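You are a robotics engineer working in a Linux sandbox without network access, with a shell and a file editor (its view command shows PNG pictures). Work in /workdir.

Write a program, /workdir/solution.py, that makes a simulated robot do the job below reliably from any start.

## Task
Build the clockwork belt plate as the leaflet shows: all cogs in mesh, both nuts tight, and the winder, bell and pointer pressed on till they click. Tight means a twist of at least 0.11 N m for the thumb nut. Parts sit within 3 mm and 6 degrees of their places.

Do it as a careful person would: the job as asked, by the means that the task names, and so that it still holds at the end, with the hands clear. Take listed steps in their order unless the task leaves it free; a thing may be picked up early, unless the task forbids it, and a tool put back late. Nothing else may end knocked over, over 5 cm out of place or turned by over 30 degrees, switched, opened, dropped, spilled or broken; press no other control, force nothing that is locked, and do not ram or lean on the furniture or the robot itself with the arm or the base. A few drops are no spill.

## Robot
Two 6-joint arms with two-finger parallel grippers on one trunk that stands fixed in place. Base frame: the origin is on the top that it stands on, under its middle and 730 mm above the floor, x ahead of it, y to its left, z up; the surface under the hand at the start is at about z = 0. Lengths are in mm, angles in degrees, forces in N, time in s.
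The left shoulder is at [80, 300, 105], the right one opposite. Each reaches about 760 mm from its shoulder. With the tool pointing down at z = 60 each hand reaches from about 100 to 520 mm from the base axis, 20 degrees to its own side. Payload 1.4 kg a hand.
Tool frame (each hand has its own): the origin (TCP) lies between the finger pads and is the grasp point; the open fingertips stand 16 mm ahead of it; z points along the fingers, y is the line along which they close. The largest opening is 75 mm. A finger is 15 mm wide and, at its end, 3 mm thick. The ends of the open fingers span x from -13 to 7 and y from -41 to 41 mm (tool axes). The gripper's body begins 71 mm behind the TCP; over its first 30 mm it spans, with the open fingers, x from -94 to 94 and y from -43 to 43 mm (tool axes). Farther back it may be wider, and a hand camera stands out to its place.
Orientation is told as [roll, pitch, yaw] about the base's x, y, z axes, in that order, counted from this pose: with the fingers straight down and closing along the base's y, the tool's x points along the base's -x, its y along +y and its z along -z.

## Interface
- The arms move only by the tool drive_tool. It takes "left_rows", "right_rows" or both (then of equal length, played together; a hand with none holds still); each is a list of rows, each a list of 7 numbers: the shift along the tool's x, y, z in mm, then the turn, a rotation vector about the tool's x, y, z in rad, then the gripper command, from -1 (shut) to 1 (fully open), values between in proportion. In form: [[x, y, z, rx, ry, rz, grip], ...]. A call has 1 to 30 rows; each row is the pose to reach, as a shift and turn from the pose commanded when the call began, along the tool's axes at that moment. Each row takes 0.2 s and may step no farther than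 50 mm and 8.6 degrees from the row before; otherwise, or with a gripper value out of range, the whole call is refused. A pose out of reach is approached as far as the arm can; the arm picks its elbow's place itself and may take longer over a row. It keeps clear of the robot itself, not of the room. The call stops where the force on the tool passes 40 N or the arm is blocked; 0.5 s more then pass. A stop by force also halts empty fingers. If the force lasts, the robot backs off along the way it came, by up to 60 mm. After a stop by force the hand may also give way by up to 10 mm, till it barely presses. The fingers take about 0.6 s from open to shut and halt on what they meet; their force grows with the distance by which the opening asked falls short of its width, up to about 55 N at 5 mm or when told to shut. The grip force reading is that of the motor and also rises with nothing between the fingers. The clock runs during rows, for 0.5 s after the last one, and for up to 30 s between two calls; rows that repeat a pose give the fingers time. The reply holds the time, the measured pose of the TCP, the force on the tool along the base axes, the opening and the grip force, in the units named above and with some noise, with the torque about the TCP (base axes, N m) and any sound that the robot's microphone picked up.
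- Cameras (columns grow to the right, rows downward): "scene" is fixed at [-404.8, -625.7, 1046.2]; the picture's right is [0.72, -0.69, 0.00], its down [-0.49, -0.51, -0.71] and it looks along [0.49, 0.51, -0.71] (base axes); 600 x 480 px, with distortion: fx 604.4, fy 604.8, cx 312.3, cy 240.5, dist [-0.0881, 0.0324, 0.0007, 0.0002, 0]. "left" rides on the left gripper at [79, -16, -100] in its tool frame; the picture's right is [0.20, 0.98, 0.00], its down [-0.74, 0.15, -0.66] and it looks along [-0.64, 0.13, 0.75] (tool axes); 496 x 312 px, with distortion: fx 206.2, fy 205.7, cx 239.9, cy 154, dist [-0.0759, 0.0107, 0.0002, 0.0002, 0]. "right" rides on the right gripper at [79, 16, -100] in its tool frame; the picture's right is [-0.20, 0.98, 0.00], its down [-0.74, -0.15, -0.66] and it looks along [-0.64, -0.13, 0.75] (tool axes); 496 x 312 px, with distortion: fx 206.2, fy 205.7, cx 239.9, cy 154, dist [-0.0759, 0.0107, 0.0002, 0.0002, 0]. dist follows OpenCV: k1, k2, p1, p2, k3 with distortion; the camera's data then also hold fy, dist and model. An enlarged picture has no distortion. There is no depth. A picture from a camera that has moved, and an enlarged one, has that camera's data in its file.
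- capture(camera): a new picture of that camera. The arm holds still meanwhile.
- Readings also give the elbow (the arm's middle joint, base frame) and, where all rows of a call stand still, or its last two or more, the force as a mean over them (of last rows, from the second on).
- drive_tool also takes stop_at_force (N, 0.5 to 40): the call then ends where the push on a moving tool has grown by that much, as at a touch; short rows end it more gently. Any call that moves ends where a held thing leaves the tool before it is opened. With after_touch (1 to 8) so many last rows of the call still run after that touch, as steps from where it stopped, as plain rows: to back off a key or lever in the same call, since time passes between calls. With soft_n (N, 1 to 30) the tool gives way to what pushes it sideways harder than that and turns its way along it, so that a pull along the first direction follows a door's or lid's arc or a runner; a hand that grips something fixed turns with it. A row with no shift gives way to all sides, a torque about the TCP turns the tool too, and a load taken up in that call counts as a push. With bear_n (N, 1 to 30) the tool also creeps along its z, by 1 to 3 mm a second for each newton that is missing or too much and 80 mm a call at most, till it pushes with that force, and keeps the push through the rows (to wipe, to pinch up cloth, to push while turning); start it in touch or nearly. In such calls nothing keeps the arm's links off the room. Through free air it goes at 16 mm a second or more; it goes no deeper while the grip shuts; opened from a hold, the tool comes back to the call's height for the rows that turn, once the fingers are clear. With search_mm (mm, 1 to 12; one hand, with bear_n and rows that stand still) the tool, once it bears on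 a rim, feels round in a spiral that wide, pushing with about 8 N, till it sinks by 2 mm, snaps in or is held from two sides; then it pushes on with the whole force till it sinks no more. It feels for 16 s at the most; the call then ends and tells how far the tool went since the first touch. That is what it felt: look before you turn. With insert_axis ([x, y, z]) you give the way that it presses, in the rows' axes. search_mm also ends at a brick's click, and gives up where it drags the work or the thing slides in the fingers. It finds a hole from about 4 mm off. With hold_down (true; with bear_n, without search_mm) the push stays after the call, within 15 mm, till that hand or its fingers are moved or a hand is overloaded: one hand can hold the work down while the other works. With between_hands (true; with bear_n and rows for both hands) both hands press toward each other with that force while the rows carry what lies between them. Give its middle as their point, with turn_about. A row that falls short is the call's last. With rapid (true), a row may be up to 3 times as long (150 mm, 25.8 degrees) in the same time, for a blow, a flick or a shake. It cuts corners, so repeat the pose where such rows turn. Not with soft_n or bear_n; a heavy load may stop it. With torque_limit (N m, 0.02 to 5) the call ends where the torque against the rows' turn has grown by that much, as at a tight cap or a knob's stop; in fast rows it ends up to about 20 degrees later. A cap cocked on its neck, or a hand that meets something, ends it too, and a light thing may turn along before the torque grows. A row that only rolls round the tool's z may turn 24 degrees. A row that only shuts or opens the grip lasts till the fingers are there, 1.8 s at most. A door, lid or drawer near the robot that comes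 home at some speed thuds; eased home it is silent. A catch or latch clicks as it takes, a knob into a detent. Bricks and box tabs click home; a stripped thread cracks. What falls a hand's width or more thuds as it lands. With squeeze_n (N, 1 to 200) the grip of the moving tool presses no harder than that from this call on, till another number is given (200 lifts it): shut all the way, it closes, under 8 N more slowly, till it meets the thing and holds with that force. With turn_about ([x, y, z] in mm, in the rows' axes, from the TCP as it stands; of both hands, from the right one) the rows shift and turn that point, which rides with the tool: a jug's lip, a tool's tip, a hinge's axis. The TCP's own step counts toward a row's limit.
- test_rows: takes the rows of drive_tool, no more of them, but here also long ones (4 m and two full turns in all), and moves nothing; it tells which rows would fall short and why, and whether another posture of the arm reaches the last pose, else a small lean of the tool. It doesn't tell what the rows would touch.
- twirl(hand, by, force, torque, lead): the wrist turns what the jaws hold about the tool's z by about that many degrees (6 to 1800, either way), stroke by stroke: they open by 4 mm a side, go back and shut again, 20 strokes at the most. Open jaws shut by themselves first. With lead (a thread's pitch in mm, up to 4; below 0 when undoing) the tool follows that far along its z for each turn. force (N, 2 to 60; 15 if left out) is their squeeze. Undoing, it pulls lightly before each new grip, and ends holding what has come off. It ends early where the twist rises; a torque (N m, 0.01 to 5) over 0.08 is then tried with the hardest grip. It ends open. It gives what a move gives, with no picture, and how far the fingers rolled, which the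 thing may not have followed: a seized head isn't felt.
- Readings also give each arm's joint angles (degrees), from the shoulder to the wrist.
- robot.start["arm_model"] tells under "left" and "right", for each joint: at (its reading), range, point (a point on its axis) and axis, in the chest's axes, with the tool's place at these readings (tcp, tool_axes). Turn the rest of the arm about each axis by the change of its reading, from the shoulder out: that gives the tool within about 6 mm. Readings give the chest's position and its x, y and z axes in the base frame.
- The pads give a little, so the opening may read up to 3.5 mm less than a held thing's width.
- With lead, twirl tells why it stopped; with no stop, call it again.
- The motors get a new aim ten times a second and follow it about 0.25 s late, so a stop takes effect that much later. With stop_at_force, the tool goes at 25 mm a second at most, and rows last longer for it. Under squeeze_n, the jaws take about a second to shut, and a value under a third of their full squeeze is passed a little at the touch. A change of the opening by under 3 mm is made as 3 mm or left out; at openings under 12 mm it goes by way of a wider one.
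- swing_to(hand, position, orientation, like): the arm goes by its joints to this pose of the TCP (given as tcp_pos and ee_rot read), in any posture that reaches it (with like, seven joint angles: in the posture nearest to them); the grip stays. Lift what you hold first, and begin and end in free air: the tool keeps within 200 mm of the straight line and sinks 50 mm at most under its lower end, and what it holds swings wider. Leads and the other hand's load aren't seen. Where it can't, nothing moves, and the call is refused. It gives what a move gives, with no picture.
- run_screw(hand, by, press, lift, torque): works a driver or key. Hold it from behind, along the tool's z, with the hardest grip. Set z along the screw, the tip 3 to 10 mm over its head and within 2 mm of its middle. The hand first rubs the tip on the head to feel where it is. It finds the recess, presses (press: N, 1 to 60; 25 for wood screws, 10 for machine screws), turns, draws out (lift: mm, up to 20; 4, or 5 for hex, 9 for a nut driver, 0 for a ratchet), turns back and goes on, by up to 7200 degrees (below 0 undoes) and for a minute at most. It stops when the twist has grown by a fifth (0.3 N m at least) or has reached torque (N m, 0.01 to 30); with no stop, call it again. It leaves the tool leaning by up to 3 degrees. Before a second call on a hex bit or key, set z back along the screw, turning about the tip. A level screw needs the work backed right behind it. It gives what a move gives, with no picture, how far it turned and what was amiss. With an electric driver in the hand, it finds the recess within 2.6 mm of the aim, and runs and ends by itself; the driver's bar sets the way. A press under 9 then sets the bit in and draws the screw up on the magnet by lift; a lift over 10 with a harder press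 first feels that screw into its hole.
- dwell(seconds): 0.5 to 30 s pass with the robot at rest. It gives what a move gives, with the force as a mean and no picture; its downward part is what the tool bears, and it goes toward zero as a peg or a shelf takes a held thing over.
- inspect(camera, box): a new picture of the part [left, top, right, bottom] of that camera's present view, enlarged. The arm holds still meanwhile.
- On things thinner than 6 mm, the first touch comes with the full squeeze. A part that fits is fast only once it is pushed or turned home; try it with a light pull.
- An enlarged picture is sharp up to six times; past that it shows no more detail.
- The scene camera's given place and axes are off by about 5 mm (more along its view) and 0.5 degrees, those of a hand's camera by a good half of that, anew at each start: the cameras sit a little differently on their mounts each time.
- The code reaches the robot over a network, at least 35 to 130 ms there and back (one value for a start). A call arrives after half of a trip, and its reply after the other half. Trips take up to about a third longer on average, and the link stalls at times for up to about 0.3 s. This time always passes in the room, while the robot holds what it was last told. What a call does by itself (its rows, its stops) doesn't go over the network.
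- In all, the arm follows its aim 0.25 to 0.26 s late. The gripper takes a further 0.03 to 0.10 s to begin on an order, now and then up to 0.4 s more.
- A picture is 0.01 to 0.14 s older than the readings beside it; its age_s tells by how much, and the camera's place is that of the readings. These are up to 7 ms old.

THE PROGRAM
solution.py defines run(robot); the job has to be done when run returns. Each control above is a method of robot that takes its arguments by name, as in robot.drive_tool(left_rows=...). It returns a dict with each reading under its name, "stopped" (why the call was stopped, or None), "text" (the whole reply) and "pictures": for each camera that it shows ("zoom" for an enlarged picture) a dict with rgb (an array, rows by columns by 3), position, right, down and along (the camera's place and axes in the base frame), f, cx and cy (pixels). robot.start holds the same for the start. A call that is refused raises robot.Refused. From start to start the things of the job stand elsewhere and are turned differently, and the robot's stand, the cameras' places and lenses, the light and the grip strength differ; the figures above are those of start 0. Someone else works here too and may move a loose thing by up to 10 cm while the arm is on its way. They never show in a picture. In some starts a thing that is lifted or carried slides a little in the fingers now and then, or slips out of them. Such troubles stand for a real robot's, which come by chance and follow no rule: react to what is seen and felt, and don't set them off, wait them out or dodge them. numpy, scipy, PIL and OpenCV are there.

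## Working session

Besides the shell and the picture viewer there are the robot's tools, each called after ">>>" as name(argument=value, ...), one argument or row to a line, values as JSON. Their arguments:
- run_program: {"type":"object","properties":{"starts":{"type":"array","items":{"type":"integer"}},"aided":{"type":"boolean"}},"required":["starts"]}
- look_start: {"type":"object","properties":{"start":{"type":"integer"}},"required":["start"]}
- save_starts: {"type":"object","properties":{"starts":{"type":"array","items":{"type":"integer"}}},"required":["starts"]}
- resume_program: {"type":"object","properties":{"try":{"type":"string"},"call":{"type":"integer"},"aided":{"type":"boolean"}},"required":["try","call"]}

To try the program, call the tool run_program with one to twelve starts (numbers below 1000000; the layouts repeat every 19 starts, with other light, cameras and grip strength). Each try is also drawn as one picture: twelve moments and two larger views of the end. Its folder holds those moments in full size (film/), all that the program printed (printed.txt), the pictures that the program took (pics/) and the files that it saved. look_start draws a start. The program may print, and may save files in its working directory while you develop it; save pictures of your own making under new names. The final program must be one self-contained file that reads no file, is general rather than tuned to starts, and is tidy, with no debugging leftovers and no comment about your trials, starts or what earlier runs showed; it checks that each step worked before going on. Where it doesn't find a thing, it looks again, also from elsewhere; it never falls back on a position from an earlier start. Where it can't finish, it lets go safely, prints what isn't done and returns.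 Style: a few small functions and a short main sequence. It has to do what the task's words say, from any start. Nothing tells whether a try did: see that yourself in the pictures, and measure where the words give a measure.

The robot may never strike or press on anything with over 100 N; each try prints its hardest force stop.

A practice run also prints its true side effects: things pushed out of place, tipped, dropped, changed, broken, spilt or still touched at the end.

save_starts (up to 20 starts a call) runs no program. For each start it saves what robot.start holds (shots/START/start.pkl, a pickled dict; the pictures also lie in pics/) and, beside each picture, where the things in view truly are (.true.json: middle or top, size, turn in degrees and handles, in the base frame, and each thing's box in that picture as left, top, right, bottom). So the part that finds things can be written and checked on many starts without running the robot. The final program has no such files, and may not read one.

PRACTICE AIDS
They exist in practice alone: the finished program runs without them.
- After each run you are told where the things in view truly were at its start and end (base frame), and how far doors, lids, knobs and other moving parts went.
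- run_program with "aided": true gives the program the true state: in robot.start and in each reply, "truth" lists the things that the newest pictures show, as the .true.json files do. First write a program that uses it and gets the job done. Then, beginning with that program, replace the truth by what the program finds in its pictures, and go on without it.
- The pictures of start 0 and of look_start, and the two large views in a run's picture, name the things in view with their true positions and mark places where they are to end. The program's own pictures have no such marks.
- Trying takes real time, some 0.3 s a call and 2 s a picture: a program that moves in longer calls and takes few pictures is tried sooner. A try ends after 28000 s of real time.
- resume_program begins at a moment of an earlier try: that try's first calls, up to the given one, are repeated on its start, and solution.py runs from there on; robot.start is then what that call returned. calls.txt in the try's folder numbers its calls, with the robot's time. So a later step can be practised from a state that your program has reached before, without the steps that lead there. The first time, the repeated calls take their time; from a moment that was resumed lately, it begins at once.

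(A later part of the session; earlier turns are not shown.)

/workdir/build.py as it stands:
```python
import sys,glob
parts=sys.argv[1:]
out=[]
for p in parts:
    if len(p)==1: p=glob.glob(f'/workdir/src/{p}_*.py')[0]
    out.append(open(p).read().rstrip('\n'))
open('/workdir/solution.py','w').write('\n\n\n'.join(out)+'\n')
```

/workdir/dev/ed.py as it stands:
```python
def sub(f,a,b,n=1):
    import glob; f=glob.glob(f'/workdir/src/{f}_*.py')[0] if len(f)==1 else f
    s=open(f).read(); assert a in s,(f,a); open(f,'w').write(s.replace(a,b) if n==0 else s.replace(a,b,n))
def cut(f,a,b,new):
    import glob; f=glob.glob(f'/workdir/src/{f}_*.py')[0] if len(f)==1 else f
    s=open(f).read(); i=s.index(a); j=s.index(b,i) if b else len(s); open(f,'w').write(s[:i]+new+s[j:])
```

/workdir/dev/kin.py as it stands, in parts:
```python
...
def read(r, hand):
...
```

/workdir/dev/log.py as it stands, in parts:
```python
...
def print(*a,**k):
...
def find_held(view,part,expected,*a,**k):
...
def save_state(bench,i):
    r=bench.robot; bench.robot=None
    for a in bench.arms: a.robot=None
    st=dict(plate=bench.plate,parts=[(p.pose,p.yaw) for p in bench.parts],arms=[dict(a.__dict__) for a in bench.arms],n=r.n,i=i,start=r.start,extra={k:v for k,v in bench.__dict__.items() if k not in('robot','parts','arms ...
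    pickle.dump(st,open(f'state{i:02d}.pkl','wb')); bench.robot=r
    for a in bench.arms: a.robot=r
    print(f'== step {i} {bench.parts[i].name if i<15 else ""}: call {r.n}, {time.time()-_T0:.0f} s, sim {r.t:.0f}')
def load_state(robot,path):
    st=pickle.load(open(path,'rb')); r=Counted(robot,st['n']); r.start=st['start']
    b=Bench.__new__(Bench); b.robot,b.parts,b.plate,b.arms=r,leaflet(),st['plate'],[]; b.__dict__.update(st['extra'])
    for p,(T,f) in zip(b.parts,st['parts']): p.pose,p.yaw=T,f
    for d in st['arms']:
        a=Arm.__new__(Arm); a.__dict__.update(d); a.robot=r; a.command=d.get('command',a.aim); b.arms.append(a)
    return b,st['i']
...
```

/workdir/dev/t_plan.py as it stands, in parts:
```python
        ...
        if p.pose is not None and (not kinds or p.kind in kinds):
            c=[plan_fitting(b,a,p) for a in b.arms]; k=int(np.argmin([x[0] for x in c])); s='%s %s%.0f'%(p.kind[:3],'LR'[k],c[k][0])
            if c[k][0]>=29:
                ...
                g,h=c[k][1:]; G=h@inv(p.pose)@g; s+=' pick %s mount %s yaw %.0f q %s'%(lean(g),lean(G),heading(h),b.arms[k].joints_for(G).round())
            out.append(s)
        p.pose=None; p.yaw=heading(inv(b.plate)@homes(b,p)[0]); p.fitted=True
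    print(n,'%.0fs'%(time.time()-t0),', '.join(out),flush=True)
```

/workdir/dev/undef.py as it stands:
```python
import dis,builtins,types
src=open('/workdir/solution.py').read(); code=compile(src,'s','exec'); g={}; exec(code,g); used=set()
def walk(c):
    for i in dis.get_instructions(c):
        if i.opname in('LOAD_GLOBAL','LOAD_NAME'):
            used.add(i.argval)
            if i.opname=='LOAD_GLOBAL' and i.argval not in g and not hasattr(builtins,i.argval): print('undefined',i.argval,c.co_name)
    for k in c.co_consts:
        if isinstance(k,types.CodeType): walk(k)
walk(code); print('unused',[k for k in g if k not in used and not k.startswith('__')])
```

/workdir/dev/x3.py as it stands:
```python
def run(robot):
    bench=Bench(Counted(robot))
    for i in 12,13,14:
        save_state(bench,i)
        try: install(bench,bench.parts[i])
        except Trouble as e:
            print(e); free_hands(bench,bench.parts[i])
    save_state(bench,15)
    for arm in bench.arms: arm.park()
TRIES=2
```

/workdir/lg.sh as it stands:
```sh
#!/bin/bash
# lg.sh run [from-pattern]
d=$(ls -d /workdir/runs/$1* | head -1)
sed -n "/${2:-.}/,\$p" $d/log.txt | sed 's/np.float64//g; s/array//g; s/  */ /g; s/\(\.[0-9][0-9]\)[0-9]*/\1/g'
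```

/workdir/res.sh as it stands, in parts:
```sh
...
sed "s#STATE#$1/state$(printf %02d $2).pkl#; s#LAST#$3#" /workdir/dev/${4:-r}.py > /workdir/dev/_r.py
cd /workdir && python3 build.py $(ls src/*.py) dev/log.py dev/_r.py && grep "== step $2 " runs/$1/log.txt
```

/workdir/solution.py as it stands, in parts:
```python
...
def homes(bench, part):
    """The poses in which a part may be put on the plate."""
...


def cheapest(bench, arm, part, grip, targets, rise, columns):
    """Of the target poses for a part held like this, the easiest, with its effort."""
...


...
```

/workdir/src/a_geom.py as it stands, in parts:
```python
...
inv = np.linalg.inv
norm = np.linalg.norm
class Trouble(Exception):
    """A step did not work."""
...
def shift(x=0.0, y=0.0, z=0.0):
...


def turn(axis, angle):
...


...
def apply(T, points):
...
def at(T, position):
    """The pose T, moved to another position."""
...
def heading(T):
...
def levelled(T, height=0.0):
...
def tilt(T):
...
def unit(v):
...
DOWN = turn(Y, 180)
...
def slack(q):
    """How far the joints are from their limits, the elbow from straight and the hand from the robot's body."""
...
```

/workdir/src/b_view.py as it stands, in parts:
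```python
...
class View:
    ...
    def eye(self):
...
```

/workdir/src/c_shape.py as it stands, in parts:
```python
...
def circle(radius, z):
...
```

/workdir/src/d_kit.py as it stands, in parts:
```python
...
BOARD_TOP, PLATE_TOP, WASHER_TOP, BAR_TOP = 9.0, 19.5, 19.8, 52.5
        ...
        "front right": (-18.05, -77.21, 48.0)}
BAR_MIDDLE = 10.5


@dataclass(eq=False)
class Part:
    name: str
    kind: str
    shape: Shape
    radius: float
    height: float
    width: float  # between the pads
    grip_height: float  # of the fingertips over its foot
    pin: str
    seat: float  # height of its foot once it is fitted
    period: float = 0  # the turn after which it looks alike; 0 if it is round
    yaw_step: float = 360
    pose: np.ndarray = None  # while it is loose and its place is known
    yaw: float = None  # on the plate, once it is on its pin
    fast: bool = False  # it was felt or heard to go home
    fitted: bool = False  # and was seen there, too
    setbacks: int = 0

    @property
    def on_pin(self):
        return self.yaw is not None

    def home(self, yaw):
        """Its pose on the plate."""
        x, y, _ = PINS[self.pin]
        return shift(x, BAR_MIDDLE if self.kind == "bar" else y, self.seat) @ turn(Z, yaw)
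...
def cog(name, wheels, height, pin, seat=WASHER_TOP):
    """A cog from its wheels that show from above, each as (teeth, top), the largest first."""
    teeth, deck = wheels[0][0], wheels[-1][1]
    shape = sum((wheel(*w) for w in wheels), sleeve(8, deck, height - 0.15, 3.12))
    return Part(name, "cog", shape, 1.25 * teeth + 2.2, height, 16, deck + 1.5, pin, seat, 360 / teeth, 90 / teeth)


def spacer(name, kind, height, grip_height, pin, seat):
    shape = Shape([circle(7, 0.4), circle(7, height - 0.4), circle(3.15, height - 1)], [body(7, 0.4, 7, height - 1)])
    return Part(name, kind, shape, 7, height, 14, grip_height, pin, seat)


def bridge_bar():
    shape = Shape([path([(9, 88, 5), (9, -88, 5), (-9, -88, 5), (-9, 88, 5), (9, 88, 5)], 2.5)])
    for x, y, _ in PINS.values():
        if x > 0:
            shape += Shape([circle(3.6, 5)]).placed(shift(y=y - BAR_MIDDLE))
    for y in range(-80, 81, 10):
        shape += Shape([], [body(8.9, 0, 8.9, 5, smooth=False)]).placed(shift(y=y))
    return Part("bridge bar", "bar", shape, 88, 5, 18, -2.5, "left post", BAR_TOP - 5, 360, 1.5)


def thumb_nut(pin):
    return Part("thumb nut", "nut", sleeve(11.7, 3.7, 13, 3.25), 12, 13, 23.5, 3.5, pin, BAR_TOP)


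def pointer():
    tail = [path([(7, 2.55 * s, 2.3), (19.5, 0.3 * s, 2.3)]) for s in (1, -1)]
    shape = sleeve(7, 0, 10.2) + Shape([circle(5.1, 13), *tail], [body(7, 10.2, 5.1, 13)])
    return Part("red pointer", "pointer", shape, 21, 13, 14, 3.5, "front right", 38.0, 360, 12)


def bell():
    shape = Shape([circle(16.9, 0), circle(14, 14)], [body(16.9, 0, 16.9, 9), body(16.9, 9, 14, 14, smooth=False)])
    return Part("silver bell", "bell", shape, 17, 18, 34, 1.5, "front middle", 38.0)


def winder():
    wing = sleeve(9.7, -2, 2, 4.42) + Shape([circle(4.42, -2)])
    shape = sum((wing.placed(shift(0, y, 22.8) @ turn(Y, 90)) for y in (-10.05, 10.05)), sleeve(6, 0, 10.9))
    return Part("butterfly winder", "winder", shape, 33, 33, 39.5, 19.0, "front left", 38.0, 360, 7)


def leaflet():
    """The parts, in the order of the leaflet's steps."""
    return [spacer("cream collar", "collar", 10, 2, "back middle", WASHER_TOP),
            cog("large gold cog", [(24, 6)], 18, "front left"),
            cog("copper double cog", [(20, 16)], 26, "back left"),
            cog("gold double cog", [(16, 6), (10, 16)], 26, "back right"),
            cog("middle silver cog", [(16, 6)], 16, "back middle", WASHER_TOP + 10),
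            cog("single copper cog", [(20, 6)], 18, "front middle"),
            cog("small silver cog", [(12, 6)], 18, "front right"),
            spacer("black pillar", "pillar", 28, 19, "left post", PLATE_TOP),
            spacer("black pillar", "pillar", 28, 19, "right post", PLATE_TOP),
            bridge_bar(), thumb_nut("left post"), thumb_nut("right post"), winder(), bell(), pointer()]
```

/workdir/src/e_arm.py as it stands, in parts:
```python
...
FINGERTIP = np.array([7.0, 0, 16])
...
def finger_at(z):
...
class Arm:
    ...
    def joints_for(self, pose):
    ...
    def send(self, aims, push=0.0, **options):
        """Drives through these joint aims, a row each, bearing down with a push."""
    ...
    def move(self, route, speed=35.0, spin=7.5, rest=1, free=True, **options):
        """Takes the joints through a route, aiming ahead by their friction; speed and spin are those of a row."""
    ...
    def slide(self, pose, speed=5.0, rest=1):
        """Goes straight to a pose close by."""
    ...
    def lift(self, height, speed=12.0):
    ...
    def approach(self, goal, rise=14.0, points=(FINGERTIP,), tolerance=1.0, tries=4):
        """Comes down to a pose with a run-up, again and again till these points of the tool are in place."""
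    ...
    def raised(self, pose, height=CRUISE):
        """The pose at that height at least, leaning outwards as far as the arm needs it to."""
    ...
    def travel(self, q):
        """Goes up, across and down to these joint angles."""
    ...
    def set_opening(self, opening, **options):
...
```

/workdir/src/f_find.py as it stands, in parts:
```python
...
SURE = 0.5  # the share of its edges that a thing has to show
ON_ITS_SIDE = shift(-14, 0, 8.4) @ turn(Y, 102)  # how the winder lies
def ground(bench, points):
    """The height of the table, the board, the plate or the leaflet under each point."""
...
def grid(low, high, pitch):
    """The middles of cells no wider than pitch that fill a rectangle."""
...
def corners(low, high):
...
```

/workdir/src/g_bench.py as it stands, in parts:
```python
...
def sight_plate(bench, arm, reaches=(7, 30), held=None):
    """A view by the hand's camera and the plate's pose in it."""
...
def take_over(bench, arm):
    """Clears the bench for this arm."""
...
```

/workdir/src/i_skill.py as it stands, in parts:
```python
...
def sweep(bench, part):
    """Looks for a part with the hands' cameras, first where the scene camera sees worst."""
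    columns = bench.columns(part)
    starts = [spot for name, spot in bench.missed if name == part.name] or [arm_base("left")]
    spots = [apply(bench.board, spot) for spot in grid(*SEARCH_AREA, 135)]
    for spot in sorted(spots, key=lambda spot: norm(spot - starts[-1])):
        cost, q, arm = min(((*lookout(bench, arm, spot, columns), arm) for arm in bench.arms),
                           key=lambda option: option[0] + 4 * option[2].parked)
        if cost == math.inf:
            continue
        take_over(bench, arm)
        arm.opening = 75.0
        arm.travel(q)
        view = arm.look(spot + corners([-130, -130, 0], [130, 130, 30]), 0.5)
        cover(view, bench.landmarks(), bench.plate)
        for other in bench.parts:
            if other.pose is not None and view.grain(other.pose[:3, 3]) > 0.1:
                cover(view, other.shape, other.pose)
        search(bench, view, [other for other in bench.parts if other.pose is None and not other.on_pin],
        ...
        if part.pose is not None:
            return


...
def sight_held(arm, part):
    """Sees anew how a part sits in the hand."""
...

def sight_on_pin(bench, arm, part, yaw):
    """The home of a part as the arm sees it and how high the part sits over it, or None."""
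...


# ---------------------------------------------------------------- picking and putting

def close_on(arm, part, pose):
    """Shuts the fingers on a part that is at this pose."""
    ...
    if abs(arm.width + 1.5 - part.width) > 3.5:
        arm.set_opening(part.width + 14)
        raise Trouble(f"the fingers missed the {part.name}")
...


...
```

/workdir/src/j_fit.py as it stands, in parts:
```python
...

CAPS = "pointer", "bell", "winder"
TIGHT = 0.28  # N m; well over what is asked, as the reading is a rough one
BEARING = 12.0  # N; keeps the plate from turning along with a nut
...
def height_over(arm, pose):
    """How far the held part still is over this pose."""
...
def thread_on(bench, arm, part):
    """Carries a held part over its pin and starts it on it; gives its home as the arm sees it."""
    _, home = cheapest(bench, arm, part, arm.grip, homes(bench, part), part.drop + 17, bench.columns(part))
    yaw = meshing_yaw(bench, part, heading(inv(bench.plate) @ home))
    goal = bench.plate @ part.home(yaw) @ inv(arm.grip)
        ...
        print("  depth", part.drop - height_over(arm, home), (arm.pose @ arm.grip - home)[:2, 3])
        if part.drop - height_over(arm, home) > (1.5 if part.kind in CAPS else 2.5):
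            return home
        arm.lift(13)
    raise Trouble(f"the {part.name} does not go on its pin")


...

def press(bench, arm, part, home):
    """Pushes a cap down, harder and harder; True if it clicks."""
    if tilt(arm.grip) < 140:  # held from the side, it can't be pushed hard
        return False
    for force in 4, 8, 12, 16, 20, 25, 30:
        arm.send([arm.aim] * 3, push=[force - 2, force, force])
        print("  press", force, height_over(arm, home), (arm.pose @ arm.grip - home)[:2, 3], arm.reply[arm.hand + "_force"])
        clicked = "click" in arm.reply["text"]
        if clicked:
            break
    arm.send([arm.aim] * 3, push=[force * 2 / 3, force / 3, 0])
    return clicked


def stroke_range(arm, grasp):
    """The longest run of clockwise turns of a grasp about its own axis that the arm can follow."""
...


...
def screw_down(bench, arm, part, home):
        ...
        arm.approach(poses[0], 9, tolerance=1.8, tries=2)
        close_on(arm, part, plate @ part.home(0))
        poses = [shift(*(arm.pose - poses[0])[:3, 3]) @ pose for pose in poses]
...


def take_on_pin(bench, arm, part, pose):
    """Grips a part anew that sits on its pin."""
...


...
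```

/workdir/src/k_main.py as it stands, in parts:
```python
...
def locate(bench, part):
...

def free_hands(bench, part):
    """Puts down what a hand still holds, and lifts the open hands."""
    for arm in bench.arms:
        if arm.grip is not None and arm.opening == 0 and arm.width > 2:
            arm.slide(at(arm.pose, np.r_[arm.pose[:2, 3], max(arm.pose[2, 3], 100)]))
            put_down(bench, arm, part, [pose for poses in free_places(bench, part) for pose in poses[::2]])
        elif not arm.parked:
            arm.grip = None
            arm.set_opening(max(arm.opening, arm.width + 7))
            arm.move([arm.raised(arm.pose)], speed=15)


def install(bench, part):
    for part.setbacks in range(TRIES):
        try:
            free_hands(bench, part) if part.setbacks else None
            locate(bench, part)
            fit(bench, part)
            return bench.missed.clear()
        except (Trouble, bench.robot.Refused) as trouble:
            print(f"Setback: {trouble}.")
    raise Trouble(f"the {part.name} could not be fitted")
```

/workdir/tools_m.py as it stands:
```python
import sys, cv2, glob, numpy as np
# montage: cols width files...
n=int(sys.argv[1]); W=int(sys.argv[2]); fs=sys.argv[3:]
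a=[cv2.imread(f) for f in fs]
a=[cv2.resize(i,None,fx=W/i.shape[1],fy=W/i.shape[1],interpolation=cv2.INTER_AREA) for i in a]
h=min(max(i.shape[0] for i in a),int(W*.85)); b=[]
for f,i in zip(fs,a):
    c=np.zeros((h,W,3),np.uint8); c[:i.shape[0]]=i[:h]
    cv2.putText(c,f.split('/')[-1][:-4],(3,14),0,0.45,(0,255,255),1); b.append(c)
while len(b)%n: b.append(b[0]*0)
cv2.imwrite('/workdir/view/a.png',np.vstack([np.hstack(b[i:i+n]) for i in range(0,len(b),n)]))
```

```bash
cd /workdir && cat > src/h_plan.py <<'E'
# ---------------------------------------------------------------- planning

SIGHT = unit(FINGERTIP - [79, 0, -100])  # from the hand's camera to the fingertips
TIP_CORNERS = np.array([(-5, 0, 16), (7, 0, 16.0)])


@functools.cache
def hand_points(opening):
    """Points on the fingers, the gripper's body and the camera, in the tool's frame."""
    points = []
    for z in 16, 12, 8, 4, 0, -5, -11, -16, -22, -30, -40, -55, -70:
        back, thickness = finger_at(z)
        points += [(x, side * (opening / 2 + y), z) for x in np.linspace(back, 7, 3 + int((7 - back) / (7 - z / 5)))
                   for y in (0, thickness) for side in (1, -1)]
    points += itertools.product((-94, -50, -10, 30), (-45, 0, 45), (-71, -110, -170))
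    points += itertools.product((64, 94), (-30, 0, 30), (-86, -114))
    return np.array(points, float)


def clearance(bench, columns, pose, opening):
    """The room that the hand has to spare at this pose, at most 6 mm; below 0 it may touch something."""
    local = hand_points(round(opening))
    points, lever = apply(pose, local), norm(local[:, [0, 2]] - [0, 16], axis=1)
    floor = points[:, 2] - 0.035 * np.maximum(lever - 8, 0)
    if (floor < ground(bench, points)).any():
        return -1.0
    near = columns[norm(columns[:, :2] - pose[:2, 3], axis=1) < 200 + columns[:, 2]]
    gaps = norm(points[:, None, :2] - near[:, :2], axis=2) - near[:, 2] - 1.5 - 0.03 * lever[:, None]
    return np.where(floor[:, None] > near[:, 3] + 0.6, 6, gaps).min(initial=6)


def effort(bench, arm, columns, pose, rise, opening):
    """How awkward it is to come down to this pose from that much higher; infinite if it can't be done."""
    q = arm.joints_for(pose)
    room = slack(q)
    room = min(room, slack(arm.joints_for(shift(z=rise) @ pose))) if room > 3 else room
    spare = clearance(bench, columns, pose, opening) if room > 3 else -1
    if spare < 0:
        return math.inf
    grazing = max(0, math.degrees(math.acos(-pose[2, :3] @ SIGHT)) - 34)  # a flat view tells depth badly
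    return 0.04 * abs(q[5]) + 0.05 * abs(q[4] - 90) + max(0, 8 - room) + 1.5 * (6 - spare) + (grazing / 14) ** 2


@functools.cache
def hand_at(height, yaw, lean):
    """The tool's pose in a part's frame, its lower fingertip corner at that height."""
    pose = turn(Z, yaw) @ turn(Y, -lean) @ DOWN @ shift(z=-11)
    return shift(z=height - apply(pose, TIP_CORNERS)[:, 2].min()) @ pose


def hand_on_lying(bench, pose, hold, yaw, lean):
    """The tool's pose on a part that lies, its fingertips reaching down past the part's axis."""
    grasp = pose @ hand_at(hold.height, yaw, lean)
    corner = min(apply(grasp, TIP_CORNERS), key=lambda point: point[2])
    middle = apply(pose, hold.middle * Z)
    aside = (middle - corner) * [1, 1, 0] * min(1, abs(grasp[2, 0]) / 0.3) + (1 - min(1, abs(grasp[2, 0]) / 0.3)) * (middle - apply(grasp, 16 * Z)) * [1, 1, 0]
    grasp = shift(*aside) @ grasp
    tips = apply(grasp, corners([-5, -hold.width / 2 - 10, 16], [7, hold.width / 2 + 10, 16]))
    rise = max((ground(bench, tips) + 0.3 - tips[:, 2]).max(), middle[2] - 7 - corner[2])
    return shift(z=rise) @ grasp if corner[2] + rise < middle[2] - 1.5 else None


def grasps(bench, part, pose):
    """Ways to hold a part that is at this pose, as (cost, the tool's pose, the width held)."""
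    lying, chance = tilt(pose) > 60, np.random.default_rng(part.setbacks)
    leans = (0, 8, 16, 24, 32, -8, -16)
    if lying:
        leans = [s * lean for lean in (45, 51, 57, 60, 63, 66, 72, 80, 90, 102, 115) for s in (1, -1)]
    for hold in part.holds if lying else part.holds[:1]:
        for yaw, lean in itertools.product(hold.yaws, leans):
            grasp = pose @ hand_at(hold.height, yaw, lean)
            if grasp[2, 2] < -0.68:
                grasp = hand_on_lying(bench, pose, hold, yaw, lean) if lying else grasp
                cost = 0 if lying else 0.1 * abs(lean) + 6 * (part.kind == "nut" and lean != 0)
                if grasp is not None:  # after a setback other ways come first
                    yield cost + chance.uniform(0, min(6, 3 * part.setbacks)), grasp, hold.width


class Errand:
    """A part that is to be taken to any one of some poses, coming down to it from that much higher."""

    def __init__(self, bench, part, targets, rise):
        self.bench, self.part, self.targets, self.rise = bench, part, targets, rise
        self.columns, self.known = bench.columns(part), {}

    def target(self, arm, grip, width):
        """The easiest target for the part if it is held like this: (effort, pose)."""
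        key = arm.hand, width, *grip.round(2).flat
        if key not in self.known:
            costs = [effort(self.bench, arm, self.columns, target @ inv(grip), self.rise, width + 7)
                     for target in self.targets]
            self.known[key] = min(costs), self.targets[int(np.argmin(costs))]
        return self.known[key]

    def grasp(self, arm, pose):
        """The easiest way to take the part from this pose: (effort in all, the tool's pose, the width held)."""
        options = [(cost + effort(self.bench, arm, self.columns, grasp, 22, width + 14), grasp, width)
                   for cost, grasp, width in grasps(self.bench, self.part, pose)]
        best = math.inf, None, None
        for cost, grasp, width in sorted(options, key=lambda option: option[0])[:60]:
            if cost < best[0]:
                cost += self.target(arm, inv(grasp) @ pose, width)[0]
                best = min(best, (cost, grasp, width), key=lambda option: option[0])
        return best

    def best_arm(self, pose):
        """The arm for which it is easiest: (effort, arm)."""
        return min(((self.grasp(arm, pose)[0] + 4 * arm.parked, arm) for arm in self.bench.arms),
                   key=lambda option: option[0])


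def mounting(bench, part):
    """The errand of putting a part on its pin; the winder is turned its way only once it is there."""
    yaws = {"bar": [0], "pointer": [-90]}.get(part.kind, range(0, 360, 15))
    return Errand(bench, part, [bench.plate @ part.home(yaw) for yaw in yaws], part.drop + 17)


def free_places(bench, part):
    """For each free spot on the board, the nearest to the robot first, the poses in which a part may lie there."""
    columns, posture = bench.columns(part), ON_ITS_SIDE if part.kind == "winder" else np.eye(4)
    spots = [apply(bench.board, spot) + BOARD_TOP * Z for spot in grid([-85, -330], [130, 330], 30)]
    spots = [spot for spot in spots
             if (norm(columns[:, :2] - spot[:2], axis=1) - columns[:, 2]).min() > part.radius + 14
             and (ground(bench, spot + circle(part.radius + 12, 0)[:, :3]) == BOARD_TOP).all()]
    return [[shift(*spot) @ turn(Z, yaw) @ posture for yaw in range(0, 360, 15)]
            for spot in sorted(spots, key=lambda spot: norm((spot - [270, 0, 0]) * [1, 0.5, 0]))[:30]]


def plan_relay(bench, part):
    """An arm and an errand that bring a part to a place from which one of the arms can mount it."""
    onward, options = mounting(bench, part), []
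    for targets in free_places(bench, part):
        costs = [onward.best_arm(target)[0] for target in (targets[::2] if part.period == 360 else targets[:1])]
        if min(costs) < math.inf:
            targets = targets[::2] if part.period == 360 else targets
            errand = Errand(bench, part, [target for target, cost in zip(targets, itertools.cycle(costs))
                                          if cost < min(costs) + 4], 22)
            cost, arm = errand.best_arm(part.pose)
            options += [(cost + min(costs), arm, errand)] * (cost < math.inf)
        if len(options) > 3:
            break
    if not options:
        bench.missed.append((part.name, part.pose[:3, 3]))
        part.pose = None
        raise Trouble(f"there is no way to bring the {part.name} within reach")
    return min(options, key=lambda option: option[0])[1:]
E
cat > /tmp/e3.py <<'E'
exec(open('/workdir/dev/ed.py').read())
sub('d','''@dataclass(eq=False)
class Part:''','''@dataclass
class Hold:
    """Where the fingers may take a part."""
    width: float
    height: float  # of the fingertips over the part's foot
    middle: float  # of the stretch that the pads meet
    yaws: tuple = tuple(range(0, 360, 15))


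@dataclass(eq=False)
class Part:''')
sub('d','''    width: float  # between the pads
    grip_height: float  # of the fingertips over its foot
''','''    holds: list
''')
sub('d','height, 16, deck + 1.5, pin','height, [Hold(16, deck + 1.5, deck + 6)], pin')
sub('d','7, height, 14, grip_height, pin','7, height, [Hold(14, grip_height, grip_height + 3)], pin')
sub('d','88, 5, 18, -2.5, ','88, 5, [Hold(18, -2.5, 2.5, (90, 270))], ')
sub('d','12, 13, 23.5, 3.5, ','12, 13, [Hold(23.5, 3.5, 8)], ')
sub('d','''    return Part("red pointer", "pointer", shape, 21, 13, 14, 3.5, ''','''    hold = Hold(14, 3.5, 7, (0, 15, 30, 150, 165, 180, 195, 210, 330, 345))  # the tail shows between the fingers
    return Part("red pointer", "pointer", shape, 21, 13, [hold], ''')
sub('d','17, 18, 34, 1.5, ','17, 18, [Hold(34, 1.5, 5)], ')
sub('d','''    return Part("butterfly winder", "winder", shape, 33, 33, 39.5, 19.0, ''','''    holds = [Hold(39.5, 19, 22.8, (0, 180)), Hold(12, 1, 5, (0, 15, 30, 150, 165, 180, 195, 210, 330, 345))]
    return Part("butterfly winder", "winder", shape, 33, 33, holds, ''')
E
python3 /tmp/e3.py && cat > /tmp/q.py <<'E'
exec(open('/workdir/dev/lib.py').read())
import glob
for f in sorted(glob.glob('/workdir/runs/*/pics/*'))[:0]: print(f)
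for f in sorted(glob.glob('/workdir/runs/*/*winder*')): print(f)
E
python3 /tmp/q.py; ls view; cat dev/misc.py; grep -n winder dev/*.py | head
```

```text
/workdir/runs/021_start16/v031_loose_butterfly_winder.jpg
/workdir/runs/021_start16/v031_loose_butterfly_winder.pkl
/workdir/runs/021_start16/v033_loose_butterfly_winder.jpg
/workdir/runs/021_start16/v033_loose_butterfly_winder.pkl
/workdir/runs/021_start16/v035_loose_butterfly_winder.jpg
/workdir/runs/021_start16/v035_loose_butterfly_winder.pkl
/workdir/runs/021_start16/v037_loose_butterfly_winder.jpg
/workdir/runs/021_start16/v037_loose_butterfly_winder.pkl
/workdir/runs/021_start4/v029_loose_butterfly_winder.jpg
/workdir/runs/021_start4/v029_loose_butterfly_winder.pkl
/workdir/runs/021_start4/v032_loose_butterfly_winder.jpg
/workdir/runs/021_start4/v032_loose_butterfly_winder.pkl
/workdir/runs/021_start4/v033_held_butterfly_winder.jpg
/workdir/runs/021_start4/v033_held_butterfly_winder.pkl
/workdir/runs/021_start4/v034_held_butterfly_winder.jpg
/workdir/runs/021_start4/v034_held_butterfly_winder.pkl
a.png
b.png
c.png
l1.png
l2.png
sc0.png
sc12.png
sc18.png
sc6.png
from dims import *
d=pickle.load(open('../runs/009_start0/log.pkl','rb')); v=View(cv2.imread('../runs/009_start0/mosaic.png')[:,:,::-1].copy(),d['pose'],d['focal'],d['centre'])
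sh=plate_shape(); s,T=match_poses(v,np.array([317,50,30.]),25,[(sh,shift(317,50))],1.)[0]; T=refine(v,sh,T,[5,5,.01,.5,.5,2]); print(s,to_vector(T),agreement(v,sh,T).mean())
v.pose=inv(T)@v.pose
ims=[]
for z,x0,y0 in((24,100,-100),(19,100,-100),(9,40,-370),(0,160,-300)):
    k=.25 if z else 1
    xx,yy=np.meshgrid(x0+k*np.arange(300),y0+k*np.arange(860)); im=sample(v.rgb,v.pixels(np.dstack([xx,yy,0*xx+z])))[:,:,::-1].copy()
    for i in range(0,860,40): cv2.line(im,(0,i),(8,i),(0,255,255)); cv2.putText(im,str(int(y0+k*i)),(10,i+4),0,.35,(0,255,255))
    for i in range(0,300,40): cv2.line(im,(i,0),(i,860),(0,255,255)); cv2.putText(im,str(int(x0+k*i)),(i+2,850),0,.35,(0,255,255))
    ims.append(im)
sheet(ims,4)
# leaflet slope: side edge in start 7
d=pickle.load(open('../runs/009_start7/log.pkl','rb')); v=View(cv2.imread('../runs/009_start7/mosaic.png')[:,:,::-1].copy(),d['pose'],d['focal'],d['centre'])
def ray(u): return v.pose[:3,:3]@np.r_[(np.array(u)*1897/700-v.centre)/v.focal,1]
r=ray([1110-882,283]); p=v.eye-r*v.eye[2]/r[2]; print(p)
r=ray([1383-882,101]); print(v.eye-r*v.eye[2]/r[2])
r=ray([921-882,20]); print(v.eye+r*(p[1]-v.eye[1])/r[1])
dev/dims.py:11:def winder(r,h,ro,ri,cz,cy,t):
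dev/dims.py:22:'butterfly winder':(winder,dict(r=6,h=11,ro=10,ri=4.5,cz=23,cy=9.7,t=2),360)}
dev/dims.py:32:                base=shift(z=6)@turn(X,102)@shift(z=-11) if 'winder' in name else np.eye(4)
dev/dims.py:37:    par,poses=bundle(views,poses,make,par,[k for k in par],[3,3,.3,*([3,3] if 'winder' in name else [.3,.3]),10])
dev/dims2.py:9:            base=shift(z=6)@turn(X,102)@shift(z=-16) if 'winder' in name else np.eye(4)
dev/dims2.py:15:    par,P=bundle(views,poses,make,par,[k for k in par],[3,3,.3,*([3,3] if 'winder' in name else [.3,.3]),10],(1.5,1,.6,.4,.3,.3))
dev/t_plan.py:14:        if t['tilt']>5 and p.kind!='winder': z=9
dev/t_plan.py:15:        if p.kind=='winder': z=float(min(9,ground(b,np.array(c))))
dev/t_plan.py:16:        p.pose=shift(c[0],c[1],z)@turn(Z,t['yaw']+(90 if p.kind in('bar','winder') else 0))
dev/t_plan.py:17:        if p.kind=='winder': p.pose=p.pose@ON_ITS_SIDE
```

```bash
cd /workdir && ./lg.sh 021_start4 "step 14" | grep -v " scene " | cut -c1-220; ./lg.sh 021_start16 "step 14" | grep -v " scene "| cut -c1-220; ls runs/021_start4/v03*; python3 tools_m.py 3 500 runs/021_start4/v029*.jpg runs/021_start4/v03[2-6]*.jpg
```

```text
== step 14 butterfly winder: call 152, 598 s, sim 236
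butterfly winder [462.31 -46.45 17.27] right 17.91
 v029_loose_butterfly_winder 0.17 (([463.97, -35.31, 17.24]), 101.4)
Setback: the butterfly winder is not where it was.
 v030_plate 0.03 [302.65 54.46 -6.83 0. -0. 0.5 ] 1029
 v031_plate 0.17 [278.07 -68.65 0.03 -0. -0.01 -7.46] 1027
butterfly winder [ 429.27 -123.87 17.17] right 20.50
 v032_loose_butterfly_winder 0.84 (([ 425.26, -123.78, 15.14]), 101.6)
 loose [ 425.26 -123.78 15.14] -2.16
 v033_held_butterfly_winder 0.81 [ 0.34 0.59 -0.16 0.52 0.04 -0.11]
 v034_held_butterfly_winder 0.72 [ 0.15 0.05 -0.17 -0.03 -0.14 0.02]
 v035_plate 0.04 [317.93 59.41 4.5 -0.02 0.03 0.44] 880
 v036_plate 0.10 [276.89 34.66 -5.77 1.69 -0.88 6.2 ] 593
Setback: the plate is not seen.
the butterfly winder could not be fitted
== step 15 : call 191, 827 s, sim 332
== step 14 butterfly winder: call 160, 630 s, sim 252
butterfly winder [ 301.6 -297.59 17.37] left inf
Setback: there is no way to bring the butterfly winder within reach.
 v029_plate 0.00 [329.79 51.25 0.04 0. -0. 0.67] 1042
 v030_plate 0.07 [260.48 167.77 -0.11 0. -0. -28.83] 1041
 v031_loose_butterfly_winder 0.33 (([ 411.28, -258.42, 17.55]), 100.8)
 v032_loose_red_pointer 0.00 None
 v033_loose_butterfly_winder 0.35 (([ 284.47, -258.06, 17.36]), 100.8)
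 v034_loose_red_pointer 0.00 None
 v035_loose_butterfly_winder 0.30 (([ 394.72, -109.56, 17.44]), 99.9)
 v036_loose_red_pointer 0.00 None
 v037_loose_butterfly_winder 0.77 (([ 298.86, -297.22, 17.63]), 101.8)
 v038_loose_red_pointer 0.00 None
butterfly winder [ 298.86 -297.22 17.63] right 11.45
Setback: the right arm stopped: out of reach.
the butterfly winder could not be fitted
== step 15 : call 199, 840 s, sim 331
runs/021_start4/v030_plate.jpg
runs/021_start4/v031_plate.jpg
runs/021_start4/v032_loose_butterfly_winder.jpg
runs/021_start4/v032_loose_butterfly_winder.pkl
runs/021_start4/v033_held_butterfly_winder.jpg
runs/021_start4/v033_held_butterfly_winder.pkl
runs/021_start4/v034_held_butterfly_winder.jpg
runs/021_start4/v034_held_butterfly_winder.pkl
runs/021_start4/v035_plate.jpg
runs/021_start4/v036_plate.jpg
```

View /workdir/view/a.png

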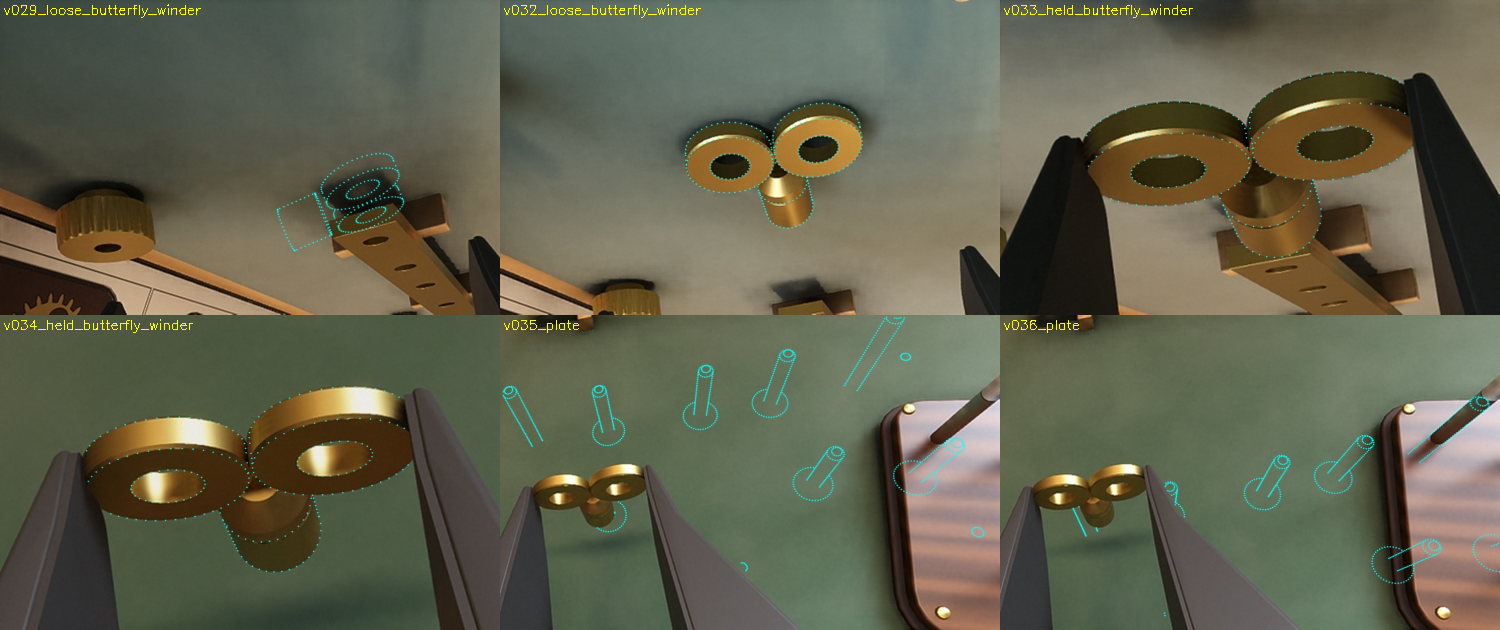

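```bash
cd /workdir && cat > /tmp/e4.py <<'E'
exec(open('/workdir/dev/ed.py').read())
cut('d','@dataclass\nclass Hold','@dataclass(eq=False)','''@dataclass
class Hold:
    """Where the fingers may take a part."""
    width: float
    height: float  # over its foot: of the fingertips if it stands, of the pads' middle if it lies
    yaws: tuple = tuple(range(0, 360, 15))


''')
sub('d','''    holds: list
''','''    hold: Hold
''')
sub('d','''    yaw_step: float = 360
''','''    yaw_step: float = 360
    lying_holds: tuple = ()
''')
sub('d','[Hold(16, deck + 1.5, deck + 6)]','Hold(16, deck + 1.5)')
sub('d','[Hold(14, grip_height, grip_height + 3)]','Hold(14, grip_height)')
sub('d','[Hold(18, -2.5, 2.5, (90, 270))]','Hold(18, -2.5, (90, 270))')
sub('d','[Hold(23.5, 3.5, 8)]','Hold(23.5, 3.5)')
sub('d','Hold(14, 3.5, 7, (0,','Hold(14, 3.5, (0,')
sub('d','[hold]','hold')
sub('d','[Hold(34, 1.5, 5)]','Hold(34, 1.5)')
cut('d','    holds = [Hold(39.5','\n\ndef leaflet','''    return Part("butterfly winder", "winder", shape, 33, 33, Hold(39.5, 19, (0, 180)), "front left", 38.0, 360, 7,
                (Hold(39.5, 22.8, (0, 180)), Hold(12, 5, tuple(range(0, 360, 9)))))
''')
cut('h','@functools.cache\ndef hand_at','class Errand','''@functools.cache
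def hand_at(height, yaw, lean):
    """The tool's pose in a part's frame, with its lower fingertip corner at that height."""
    pose = turn(Z, yaw) @ turn(Y, -lean) @ DOWN @ shift(z=-11)
    return shift(z=height - apply(pose, TIP_CORNERS)[:, 2].min()) @ pose


def astride(bench, grasp, point, width):
    """The tool, turned like this, with its fingertips as far down past a point as the ground lets them; or None."""
    up = unit(grasp[2, :3] * [1, 0, 1])
    grasp = at(grasp, point) @ shift(-1 + 5.5 * np.clip(up[0] / 0.3, -1, 1), 0, -16)
    tips = apply(grasp, corners([-5, -width / 2 - SPARE - 3, 16], [7, width / 2 + SPARE + 3, 16]))
    depth = min(7, (tips[:, 2] - ground(bench, tips) - 0.1).min() / (grasp[2, :3] @ up))
    return grasp @ shift(*-depth * up) if depth > 1.8 else None


def grasps(bench, part, pose):
    """Ways to hold a part that is at this pose, as (cost, the tool's pose, the width held)."""
    lying, chance = tilt(pose) > 60, np.random.default_rng(part.setbacks)
    leans = (0, 8, 16, 24, 32, -8, -16)
    if lying:
        leans = [s * lean for lean in (45, 51, 57, 60, 63, 66, 72, 80, 90, 102, 115, 130) for s in (1, -1)]
    for hold in part.lying_holds if lying else [part.hold]:
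        for yaw, lean in itertools.product(hold.yaws, leans):
            grasp, cost = pose @ hand_at(hold.height, yaw, lean), 0.1 * abs(lean) + 6 * (part.kind == "nut" and lean != 0)
            if grasp[2, 2] > -0.68 or lying and abs(grasp[2, 1]) > 0.45:
                continue
            if lying:
                grasp, cost = astride(bench, grasp, apply(pose, hold.height * Z), hold.width), 10 * abs(grasp[2, 1])
            if grasp is not None:  # after a setback other ways come first
                yield cost + chance.uniform(0, min(6, 3 * part.setbacks)), grasp, hold.width


''')
sub('h','22, width + 14)','22, width + 2 * SPARE)')
sub('h','TIP_CORNERS =','SPARE = 6.0  # between each open finger and the part that it comes down to\nTIP_CORNERS =')
cut('i','def sight_on_pin','# ---------------------------------------------------------------- picking','''def sight_on_pin(bench, arm, part):
    """Looks at a part on its pin and notes its pose; gives by how much the arm sees it too high."""
    view, plate = sight_plate(bench, arm)
    bench.plate, home = levelled(plate), plate @ part.home(part.yaw)
    pose, share = find_held(view, part, home, (1, 1, 3, 1, 1, 15))
    if share < SURE - 0.1:
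        raise Trouble(f"the {part.name} is not seen on its pin")
    sight, middle = unit(apply(pose, part.height / 2 * Z) - view.eye), apply(home, part.height / 2 * Z)
    (height, _), miss, *_ = np.linalg.lstsq(np.column_stack([Z, -sight]), view.eye - middle)
    print("  check", share, height, miss, tilt(inv(home) @ pose), heading(inv(plate) @ pose))
    if miss > 5:
        raise Trouble(f"the {part.name} is beside its pin")
    part.yaw = heading(inv(plate) @ pose)
    part.pose = shift(z=height) @ bench.plate @ part.home(part.yaw)
    bench.plate = shift(*(home - bench.plate @ part.home(part.yaw))[:2, 3]) @ bench.plate
    part.pose = shift(z=height) @ bench.plate @ part.home(part.yaw)
    return home[2, 3] - part.seat


''')
sub('i','''    part.pose = shift(z=height) @ bench.plate @ part.home(part.yaw)
    bench.plate = shift(*(home - bench.plate @ part.home(part.yaw))[:2, 3]) @ bench.plate
    part.pose = shift(z=height) @ bench.plate @ part.home(part.yaw)
''','''    part.pose = levelled(plate @ part.home(part.yaw), part.seat + height)
''')
cut('i','def close_on','','''def close_on(arm, width, pose):
    """Shuts the fingers on a part that is at this pose."""
    grip = inv(arm.pose) @ pose
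    arm.set_opening(0)
    if abs(arm.width + 1.5 - width) > 3.5:
        arm.set_opening(width + 2 * SPARE)
        raise Trouble("the fingers missed the part")
    grip[1, 3] = 0
    arm.grip = grip


def grab(bench, arm, errand, sight):
    """Looks at the errand's part from just over it and takes it; gives by how much the arm sees it too high."""
    take_over(bench, arm)
    part = errand.part
    for attempt in range(4):
        _, grasp, width = errand.grasp(arm, part.pose)
        if grasp is None:
            raise Trouble(f"there is no way to take the {part.name}")
        hover = arm.raised(grasp, grasp[2, 3] + 35)
        if attempt == 3 or attempt and abs(hover - arm.q).max() < 17:
            break
        arm.opening = 75.0
        arm.travel(hover)
        error = sight(bench, arm, part)
    arm.opening = width + 2 * SPARE
    arm.approach(shift(z=error) @ grasp, rise=20, tolerance=1.2, tries=3)
    close_on(arm, width, shift(z=error) @ part.pose)
    return error


def pick(bench, arm, errand):
    grab(bench, arm, errand, sight_loose)
    spot = errand.part.pose[:2, 3]
    for other in bench.parts:  # its twin may have been noted at the same place
        if other.pose is not None and norm(other.pose[:2, 3] - spot) < 10:
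            other.pose = None
    arm.lift(20)
    sight_held(arm, errand.part)


def let_go(arm, height=25):
    arm.set_opening(arm.width + 8.5)
    arm.grip = None
    arm.lift(height)


def put_down(arm, errand):
    cost, target = errand.target(arm, arm.grip, arm.width)
    if cost == math.inf:
        raise Trouble(f"there is no place for the {errand.part.name}")
    goal = target @ inv(arm.grip)
    arm.travel(arm.joints_for(shift(z=20) @ goal))
    arm.slide(shift(z=-6) @ goal)
    let_go(arm)
    errand.part.pose = target


def fetch(bench, part):
    """Gives an arm that holds the part in a way that suits its pin; it may have to be put elsewhere first."""
    for _ in range(3):
        errand = mounting(bench, part)
        cost, arm = errand.best_arm(part.pose)
        print(part.name, part.pose[:3, 3], arm.hand, cost)
        if cost < 29:
            pick(bench, arm, errand)
            return arm
        arm, errand = plan_relay(bench, part)
        pick(bench, arm, errand)
        put_down(arm, errand)
    raise Trouble(f"the {part.name} stays out of reach")
''')
sub('j','''    _, home = cheapest(bench, arm, part, arm.grip, homes(bench, part), part.drop + 17, bench.columns(part))
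''','''    _, home = mounting(bench, part).target(arm, arm.grip, arm.width)
''')
sub('j','''(1.5 if part.kind in CAPS else 2.5):
            return home''','''(1.5 if part.kind in CAPS else 2.5):
            part.yaw, part.pose = yaw, bench.plate @ part.home(yaw)
            return home''')
cut('j','def press(','def stroke_range','''def press(bench, arm, part, home):
    """Turns a cap its way and pushes it down, harder and harder; True if it clicks."""
    clicks = arm.clicks
    sight_held(arm, part)
    arm.slide(shift(z=1.5) @ home @ inv(arm.grip), speed=4)
    for force in 8, 14, 18, 22, 26, 29:
        arm.send([arm.aim] * 3, push=[force - 3, force, force])
        print("  press", force, height_over(arm, home), (arm.pose @ arm.grip - home)[:2, 3], heading(inv(home) @ arm.pose @ arm.grip), arm.reply[arm.hand + "_force"])
        if arm.clicks > clicks:
            break
    arm.send([arm.aim] * 3, push=[force * 2 / 3, force / 3, 0])
    return arm.clicks > clicks


''')
sub('j','arm.set_opening(part.width + 14)','arm.set_opening(part.hold.width + 2 * SPARE)')
sub('j','close_on(arm, part, plate @ part.home(0))','close_on(arm, part.hold.width, plate @ part.home(0))')
cut('j','def take_on_pin','','''def take_on_pin(bench, part):
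    """Grips a part from above that sits on its pin; gives the arm and the part's home as that arm sees it."""
    def final_yaw():
        return {"bar": 0, "pointer": -90, "winder": 180 * round(part.yaw / 180)}.get(part.kind, part.yaw)

    errand = Errand(bench, part, [bench.plate @ part.home(final_yaw())], 10)
    cost, arm = errand.best_arm(part.pose)
    error = grab(bench, arm, errand, sight_on_pin)
    return arm, shift(*part.pose[:2, 3], part.seat + error) @ turn(Z, heading(bench.plate) + final_yaw())


def fit(bench, part):
    """Brings a part to its pin, or takes it anew there, and makes it fast; then looks whether it is home."""
    if part.on_pin:
        arm, home = take_on_pin(bench, part)
    else:
        arm = fetch(bench, part)
        home = thread_on(bench, arm, part)
    upright = tilt(arm.grip) > (176 if part.kind == "nut" else 140)
    if upright:
        part.fast |= (screw_down if part.kind == "nut" else press if part.kind in CAPS else seat)(bench, arm, part, home)
    part.yaw = heading(inv(bench.plate) @ arm.pose @ arm.grip)
    let_go(arm, part.drop + 10)
    sight_on_pin(bench, arm, part)
    part.fitted = part.fast and part.pose[2, 3] < part.seat + 2.5
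    if upright and not part.fitted:
        raise Trouble(f"the {part.name} has not gone home")
''')
cut('k','def free_hands','','''def free_hands(bench, part):
    """Puts down what a hand still holds, unless it is on its pin, and lifts the open hands."""
    for arm in bench.arms:
        if arm.opening == 0 and arm.width > 2 and not part.on_pin:
            arm.slide(at(arm.pose, np.r_[arm.pose[:2, 3], max(arm.pose[2, 3], 100)]))
            put_down(arm, Errand(bench, part, [pose for poses in free_places(bench, part) for pose in poses[::2]], 22))
        elif not arm.parked:
            arm.grip = None
            arm.set_opening(max(arm.opening, arm.width + 8.5))
            arm.move([arm.raised(arm.pose)], speed=15)


def install(bench, part):
    clear = True
    while not part.fitted:
        if part.setbacks == TRIES:
            raise Trouble(f"the {part.name} could not be fitted")
        try:
            clear or free_hands(bench, part)
            clear = True
            locate(bench, part)
            fit(bench, part)
        except (Trouble, bench.robot.Refused) as trouble:
            print(f"Setback: {trouble}.")
            part.setbacks, clear = part.setbacks + 1, False
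    bench.missed.clear()
''')
sub('i','if other.pose is not None and view.grain','if other.pose is not None and not other.on_pin and view.grain')
sub('i','if other.pose is not None and norm(other.pose[:2, 3] - spot) < 10:','if other.pose is not None and not other.on_pin and norm(other.pose[:2, 3] - spot) < 10:')
sub('dev/log.py',"parts=[(p.pose,p.yaw) for p in bench.parts]","parts=[(p.pose,p.yaw,p.fast,p.fitted) for p in bench.parts]")
sub('dev/log.py',"for p,(T,f) in zip(b.parts,st['parts']): p.pose,p.yaw=T,f","for p,t in zip(b.parts,st['parts']): p.pose,p.yaw,p.fast,p.fitted=t")
cut('dev/t_plan.py',"            c=[plan_fitting","            out.append",'''            def show(e,pose):
                c,a=e.best_arm(pose); s='%s%.0f'%(a.hand[0],c); h=None
                if c<99:
                    _,g,w=e.grasp(a,pose); h=e.target(a,inv(g)@pose,w)[1]; G=h@inv(pose)@g
                    if kinds: s+=' (w%.0f pick %s put %s yaw %.0f)'%(w,lean(g),lean(G),heading(h))
                return c,s,h
            c,s,h=show(mounting(b,p),p.pose); s=p.kind[:3]+' '+s
            if c>=29:
                try:
                    a,e=plan_relay(b,p); c,s2,h=show(e,p.pose); s+=' relay '+s2+' + '+show(mounting(b,p),h)[1]
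                except Trouble as e: s+=' FAIL '
''')
sub('dev/t_plan.py',"p.yaw=heading(inv(b.plate)@homes(b,p)[0])","p.yaw=-90*(p.kind=='pointer')")
E
python3 /tmp/e4.py && python3 build.py src/*.py dev/log.py dev/x3.py && python3 dev/undef.py; python3 dev/t_plan.py winder
```

```text
unused ['replace', 'wrap', 'load_state', 'truth', 'run']
0 0s 
1 0s win r18 (w40 pick +39 put -63 yaw 0)
2 0s win l18 (w40 pick +45 put -57 yaw -75)Traceback (most recent call last):
  File "/workdir/dev/t_plan.py", line 35, in <module>
    a,e=plan_relay(b,p); c,s2,h=show(e,p.pose); s+=' relay '+s2+' + '+show(mounting(b,p),h)[1]
        ~~~~~~~~~~^^^^^
  File "/workdir/src/h_plan.py", line 138, in plan_relay
    options += [(cost + min(costs), arm, errand)] * (cost < math.inf)
               ~~~~~~~~~~~~~~~~~~~~~~~~~~~~~~~~~~~^~~~~~~~~~~~~~~~~~~
TypeError: can't multiply sequence by non-int of type 'numpy.bool'
```

```bash
cd /workdir && cat > /tmp/e5.py <<'E'
exec(open('/workdir/dev/ed.py').read())
sub('h','''            options += [(cost + min(costs), arm, errand)] * (cost < math.inf)
''','''            if cost < math.inf:
                options.append((cost + min(costs), arm, errand))
''')
sub('d','''    setbacks: int = 0
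''','''    unseen: int = 0  # looks in a row that did not show it on its pin
    setbacks: int = 0
''')
cut('i','def sight_on_pin','# ---------------------------------------------------------------- picking','''def sight_on_pin(bench, arm, part):
    """Looks at a part on its pin and notes its pose; gives by how much the arm sees it too high."""
    view, plate = sight_plate(bench, arm)
    bench.plate, home = levelled(plate), plate @ part.home(part.yaw)
    pose, share = find_held(view, part, home, (1, 1, 3, 1, 1, 15))
    if share > SURE - 0.1:
        sight, middle = unit(apply(pose, part.height / 2 * Z) - view.eye), apply(home, part.height / 2 * Z)
        (height, _), miss, *_ = np.linalg.lstsq(np.column_stack([Z, -sight]), view.eye - middle)
        print("  check", share, height, miss, tilt(inv(home) @ pose), heading(inv(plate) @ pose))
        if miss < 5:
            part.yaw, part.unseen = heading(inv(plate) @ pose), 0
            part.pose = levelled(plate @ part.home(part.yaw), part.seat + height)
            return home[2, 3] - part.seat
    part.unseen += 1
    if part.unseen > 1 and not (part.fast and part.kind in (*CAPS, "nut")):
        part.pose, part.yaw, part.fast, part.unseen = None, None, False, 0
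    raise Trouble(f"the {part.name} is not seen on its pin")


''')
sub('j','CAPS = "pointer", "bell", "winder"\n','')
sub('d','BAR_MIDDLE = 10.5\n','BAR_MIDDLE = 10.5\nCAPS = "winder", "bell", "pointer"\n')
E
python3 /tmp/e5.py; python3 dev/t_plan.py winder
```

```text
0 0s 
1 0s win r18 (w40 pick +39 put -63 yaw 0)
2 0s win l18 (w40 pick +45 put -57 yaw -75)
3 6s win linf relay r10 (w12 pick -9 put -9 yaw -60) + l20 (w40 pick +45 put -57 yaw -75)
4 0s win l24 (w40 pick +45 put -57 yaw 30)
5 7s win linf relay r6 (w12 pick +0 put +0 yaw -0) + l24 (w40 pick +45 put -57 yaw -75)
6 6s win linf relay r10 (w12 pick +12 put +12 yaw 60) + r18 (w40 pick +45 put -57 yaw -30)
7 6s win linf relay r9 (w12 pick +0 put +0 yaw -30) + l20 (w40 pick +45 put -57 yaw -75)
8 6s win linf relay r4 (w12 pick +0 put +0 yaw 30) + r19 (w40 pick +39 put -63 yaw 0)
9 6s win linf relay r9 (w40 pick +0 put +0 yaw -60) + l20 (w40 pick +45 put -57 yaw -75)
10 6s win linf relay l7 (w12 pick +0 put +0 yaw -60) + l20 (w40 pick +45 put -57 yaw -75)
11 6s win linf relay r8 (w12 pick +0 put +0 yaw -60) + l19 (w40 pick +45 put -57 yaw 30)
12 0s win r22 (w40 pick +39 put -63 yaw 0)
13 6s win linf relay r6 (w12 pick +0 put +0 yaw -90) + l22 (w40 pick +39 put -63 yaw 0)
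14 29s win linf FAIL 
15 0s win r27 (w40 pick +42 put -60 yaw 0)
16 6s win linf relay r7 (w40 pick +0 put +0 yaw -60) + l19 (w40 pick +45 put -57 yaw 30)
17 5s win linf relay l7 (w12 pick +13 put +13 yaw 90) + r23 (w40 pick +39 put -63 yaw 0)
18 0s win r24 (w40 pick +39 put -63 yaw 0)
```

```bash
cd /workdir && python3 - <<'E'
exec(open('/workdir/dev/ed.py').read())
sub('d','Hold(12, 5, ','Hold(12, 3.5, ')
sub('dev/x3.py','TRIES=2','TRIES=3')
sub('dev/x3.py',"print(e); free_hands(bench,bench.parts[i])","print(e); free_hands(bench,bench.parts[i])")
E
python3 build.py src/*.py dev/log.py dev/x3.py && python3 dev/undef.py
```

```text
unused ['replace', 'wrap', 'load_state', 'truth', 'run']
```

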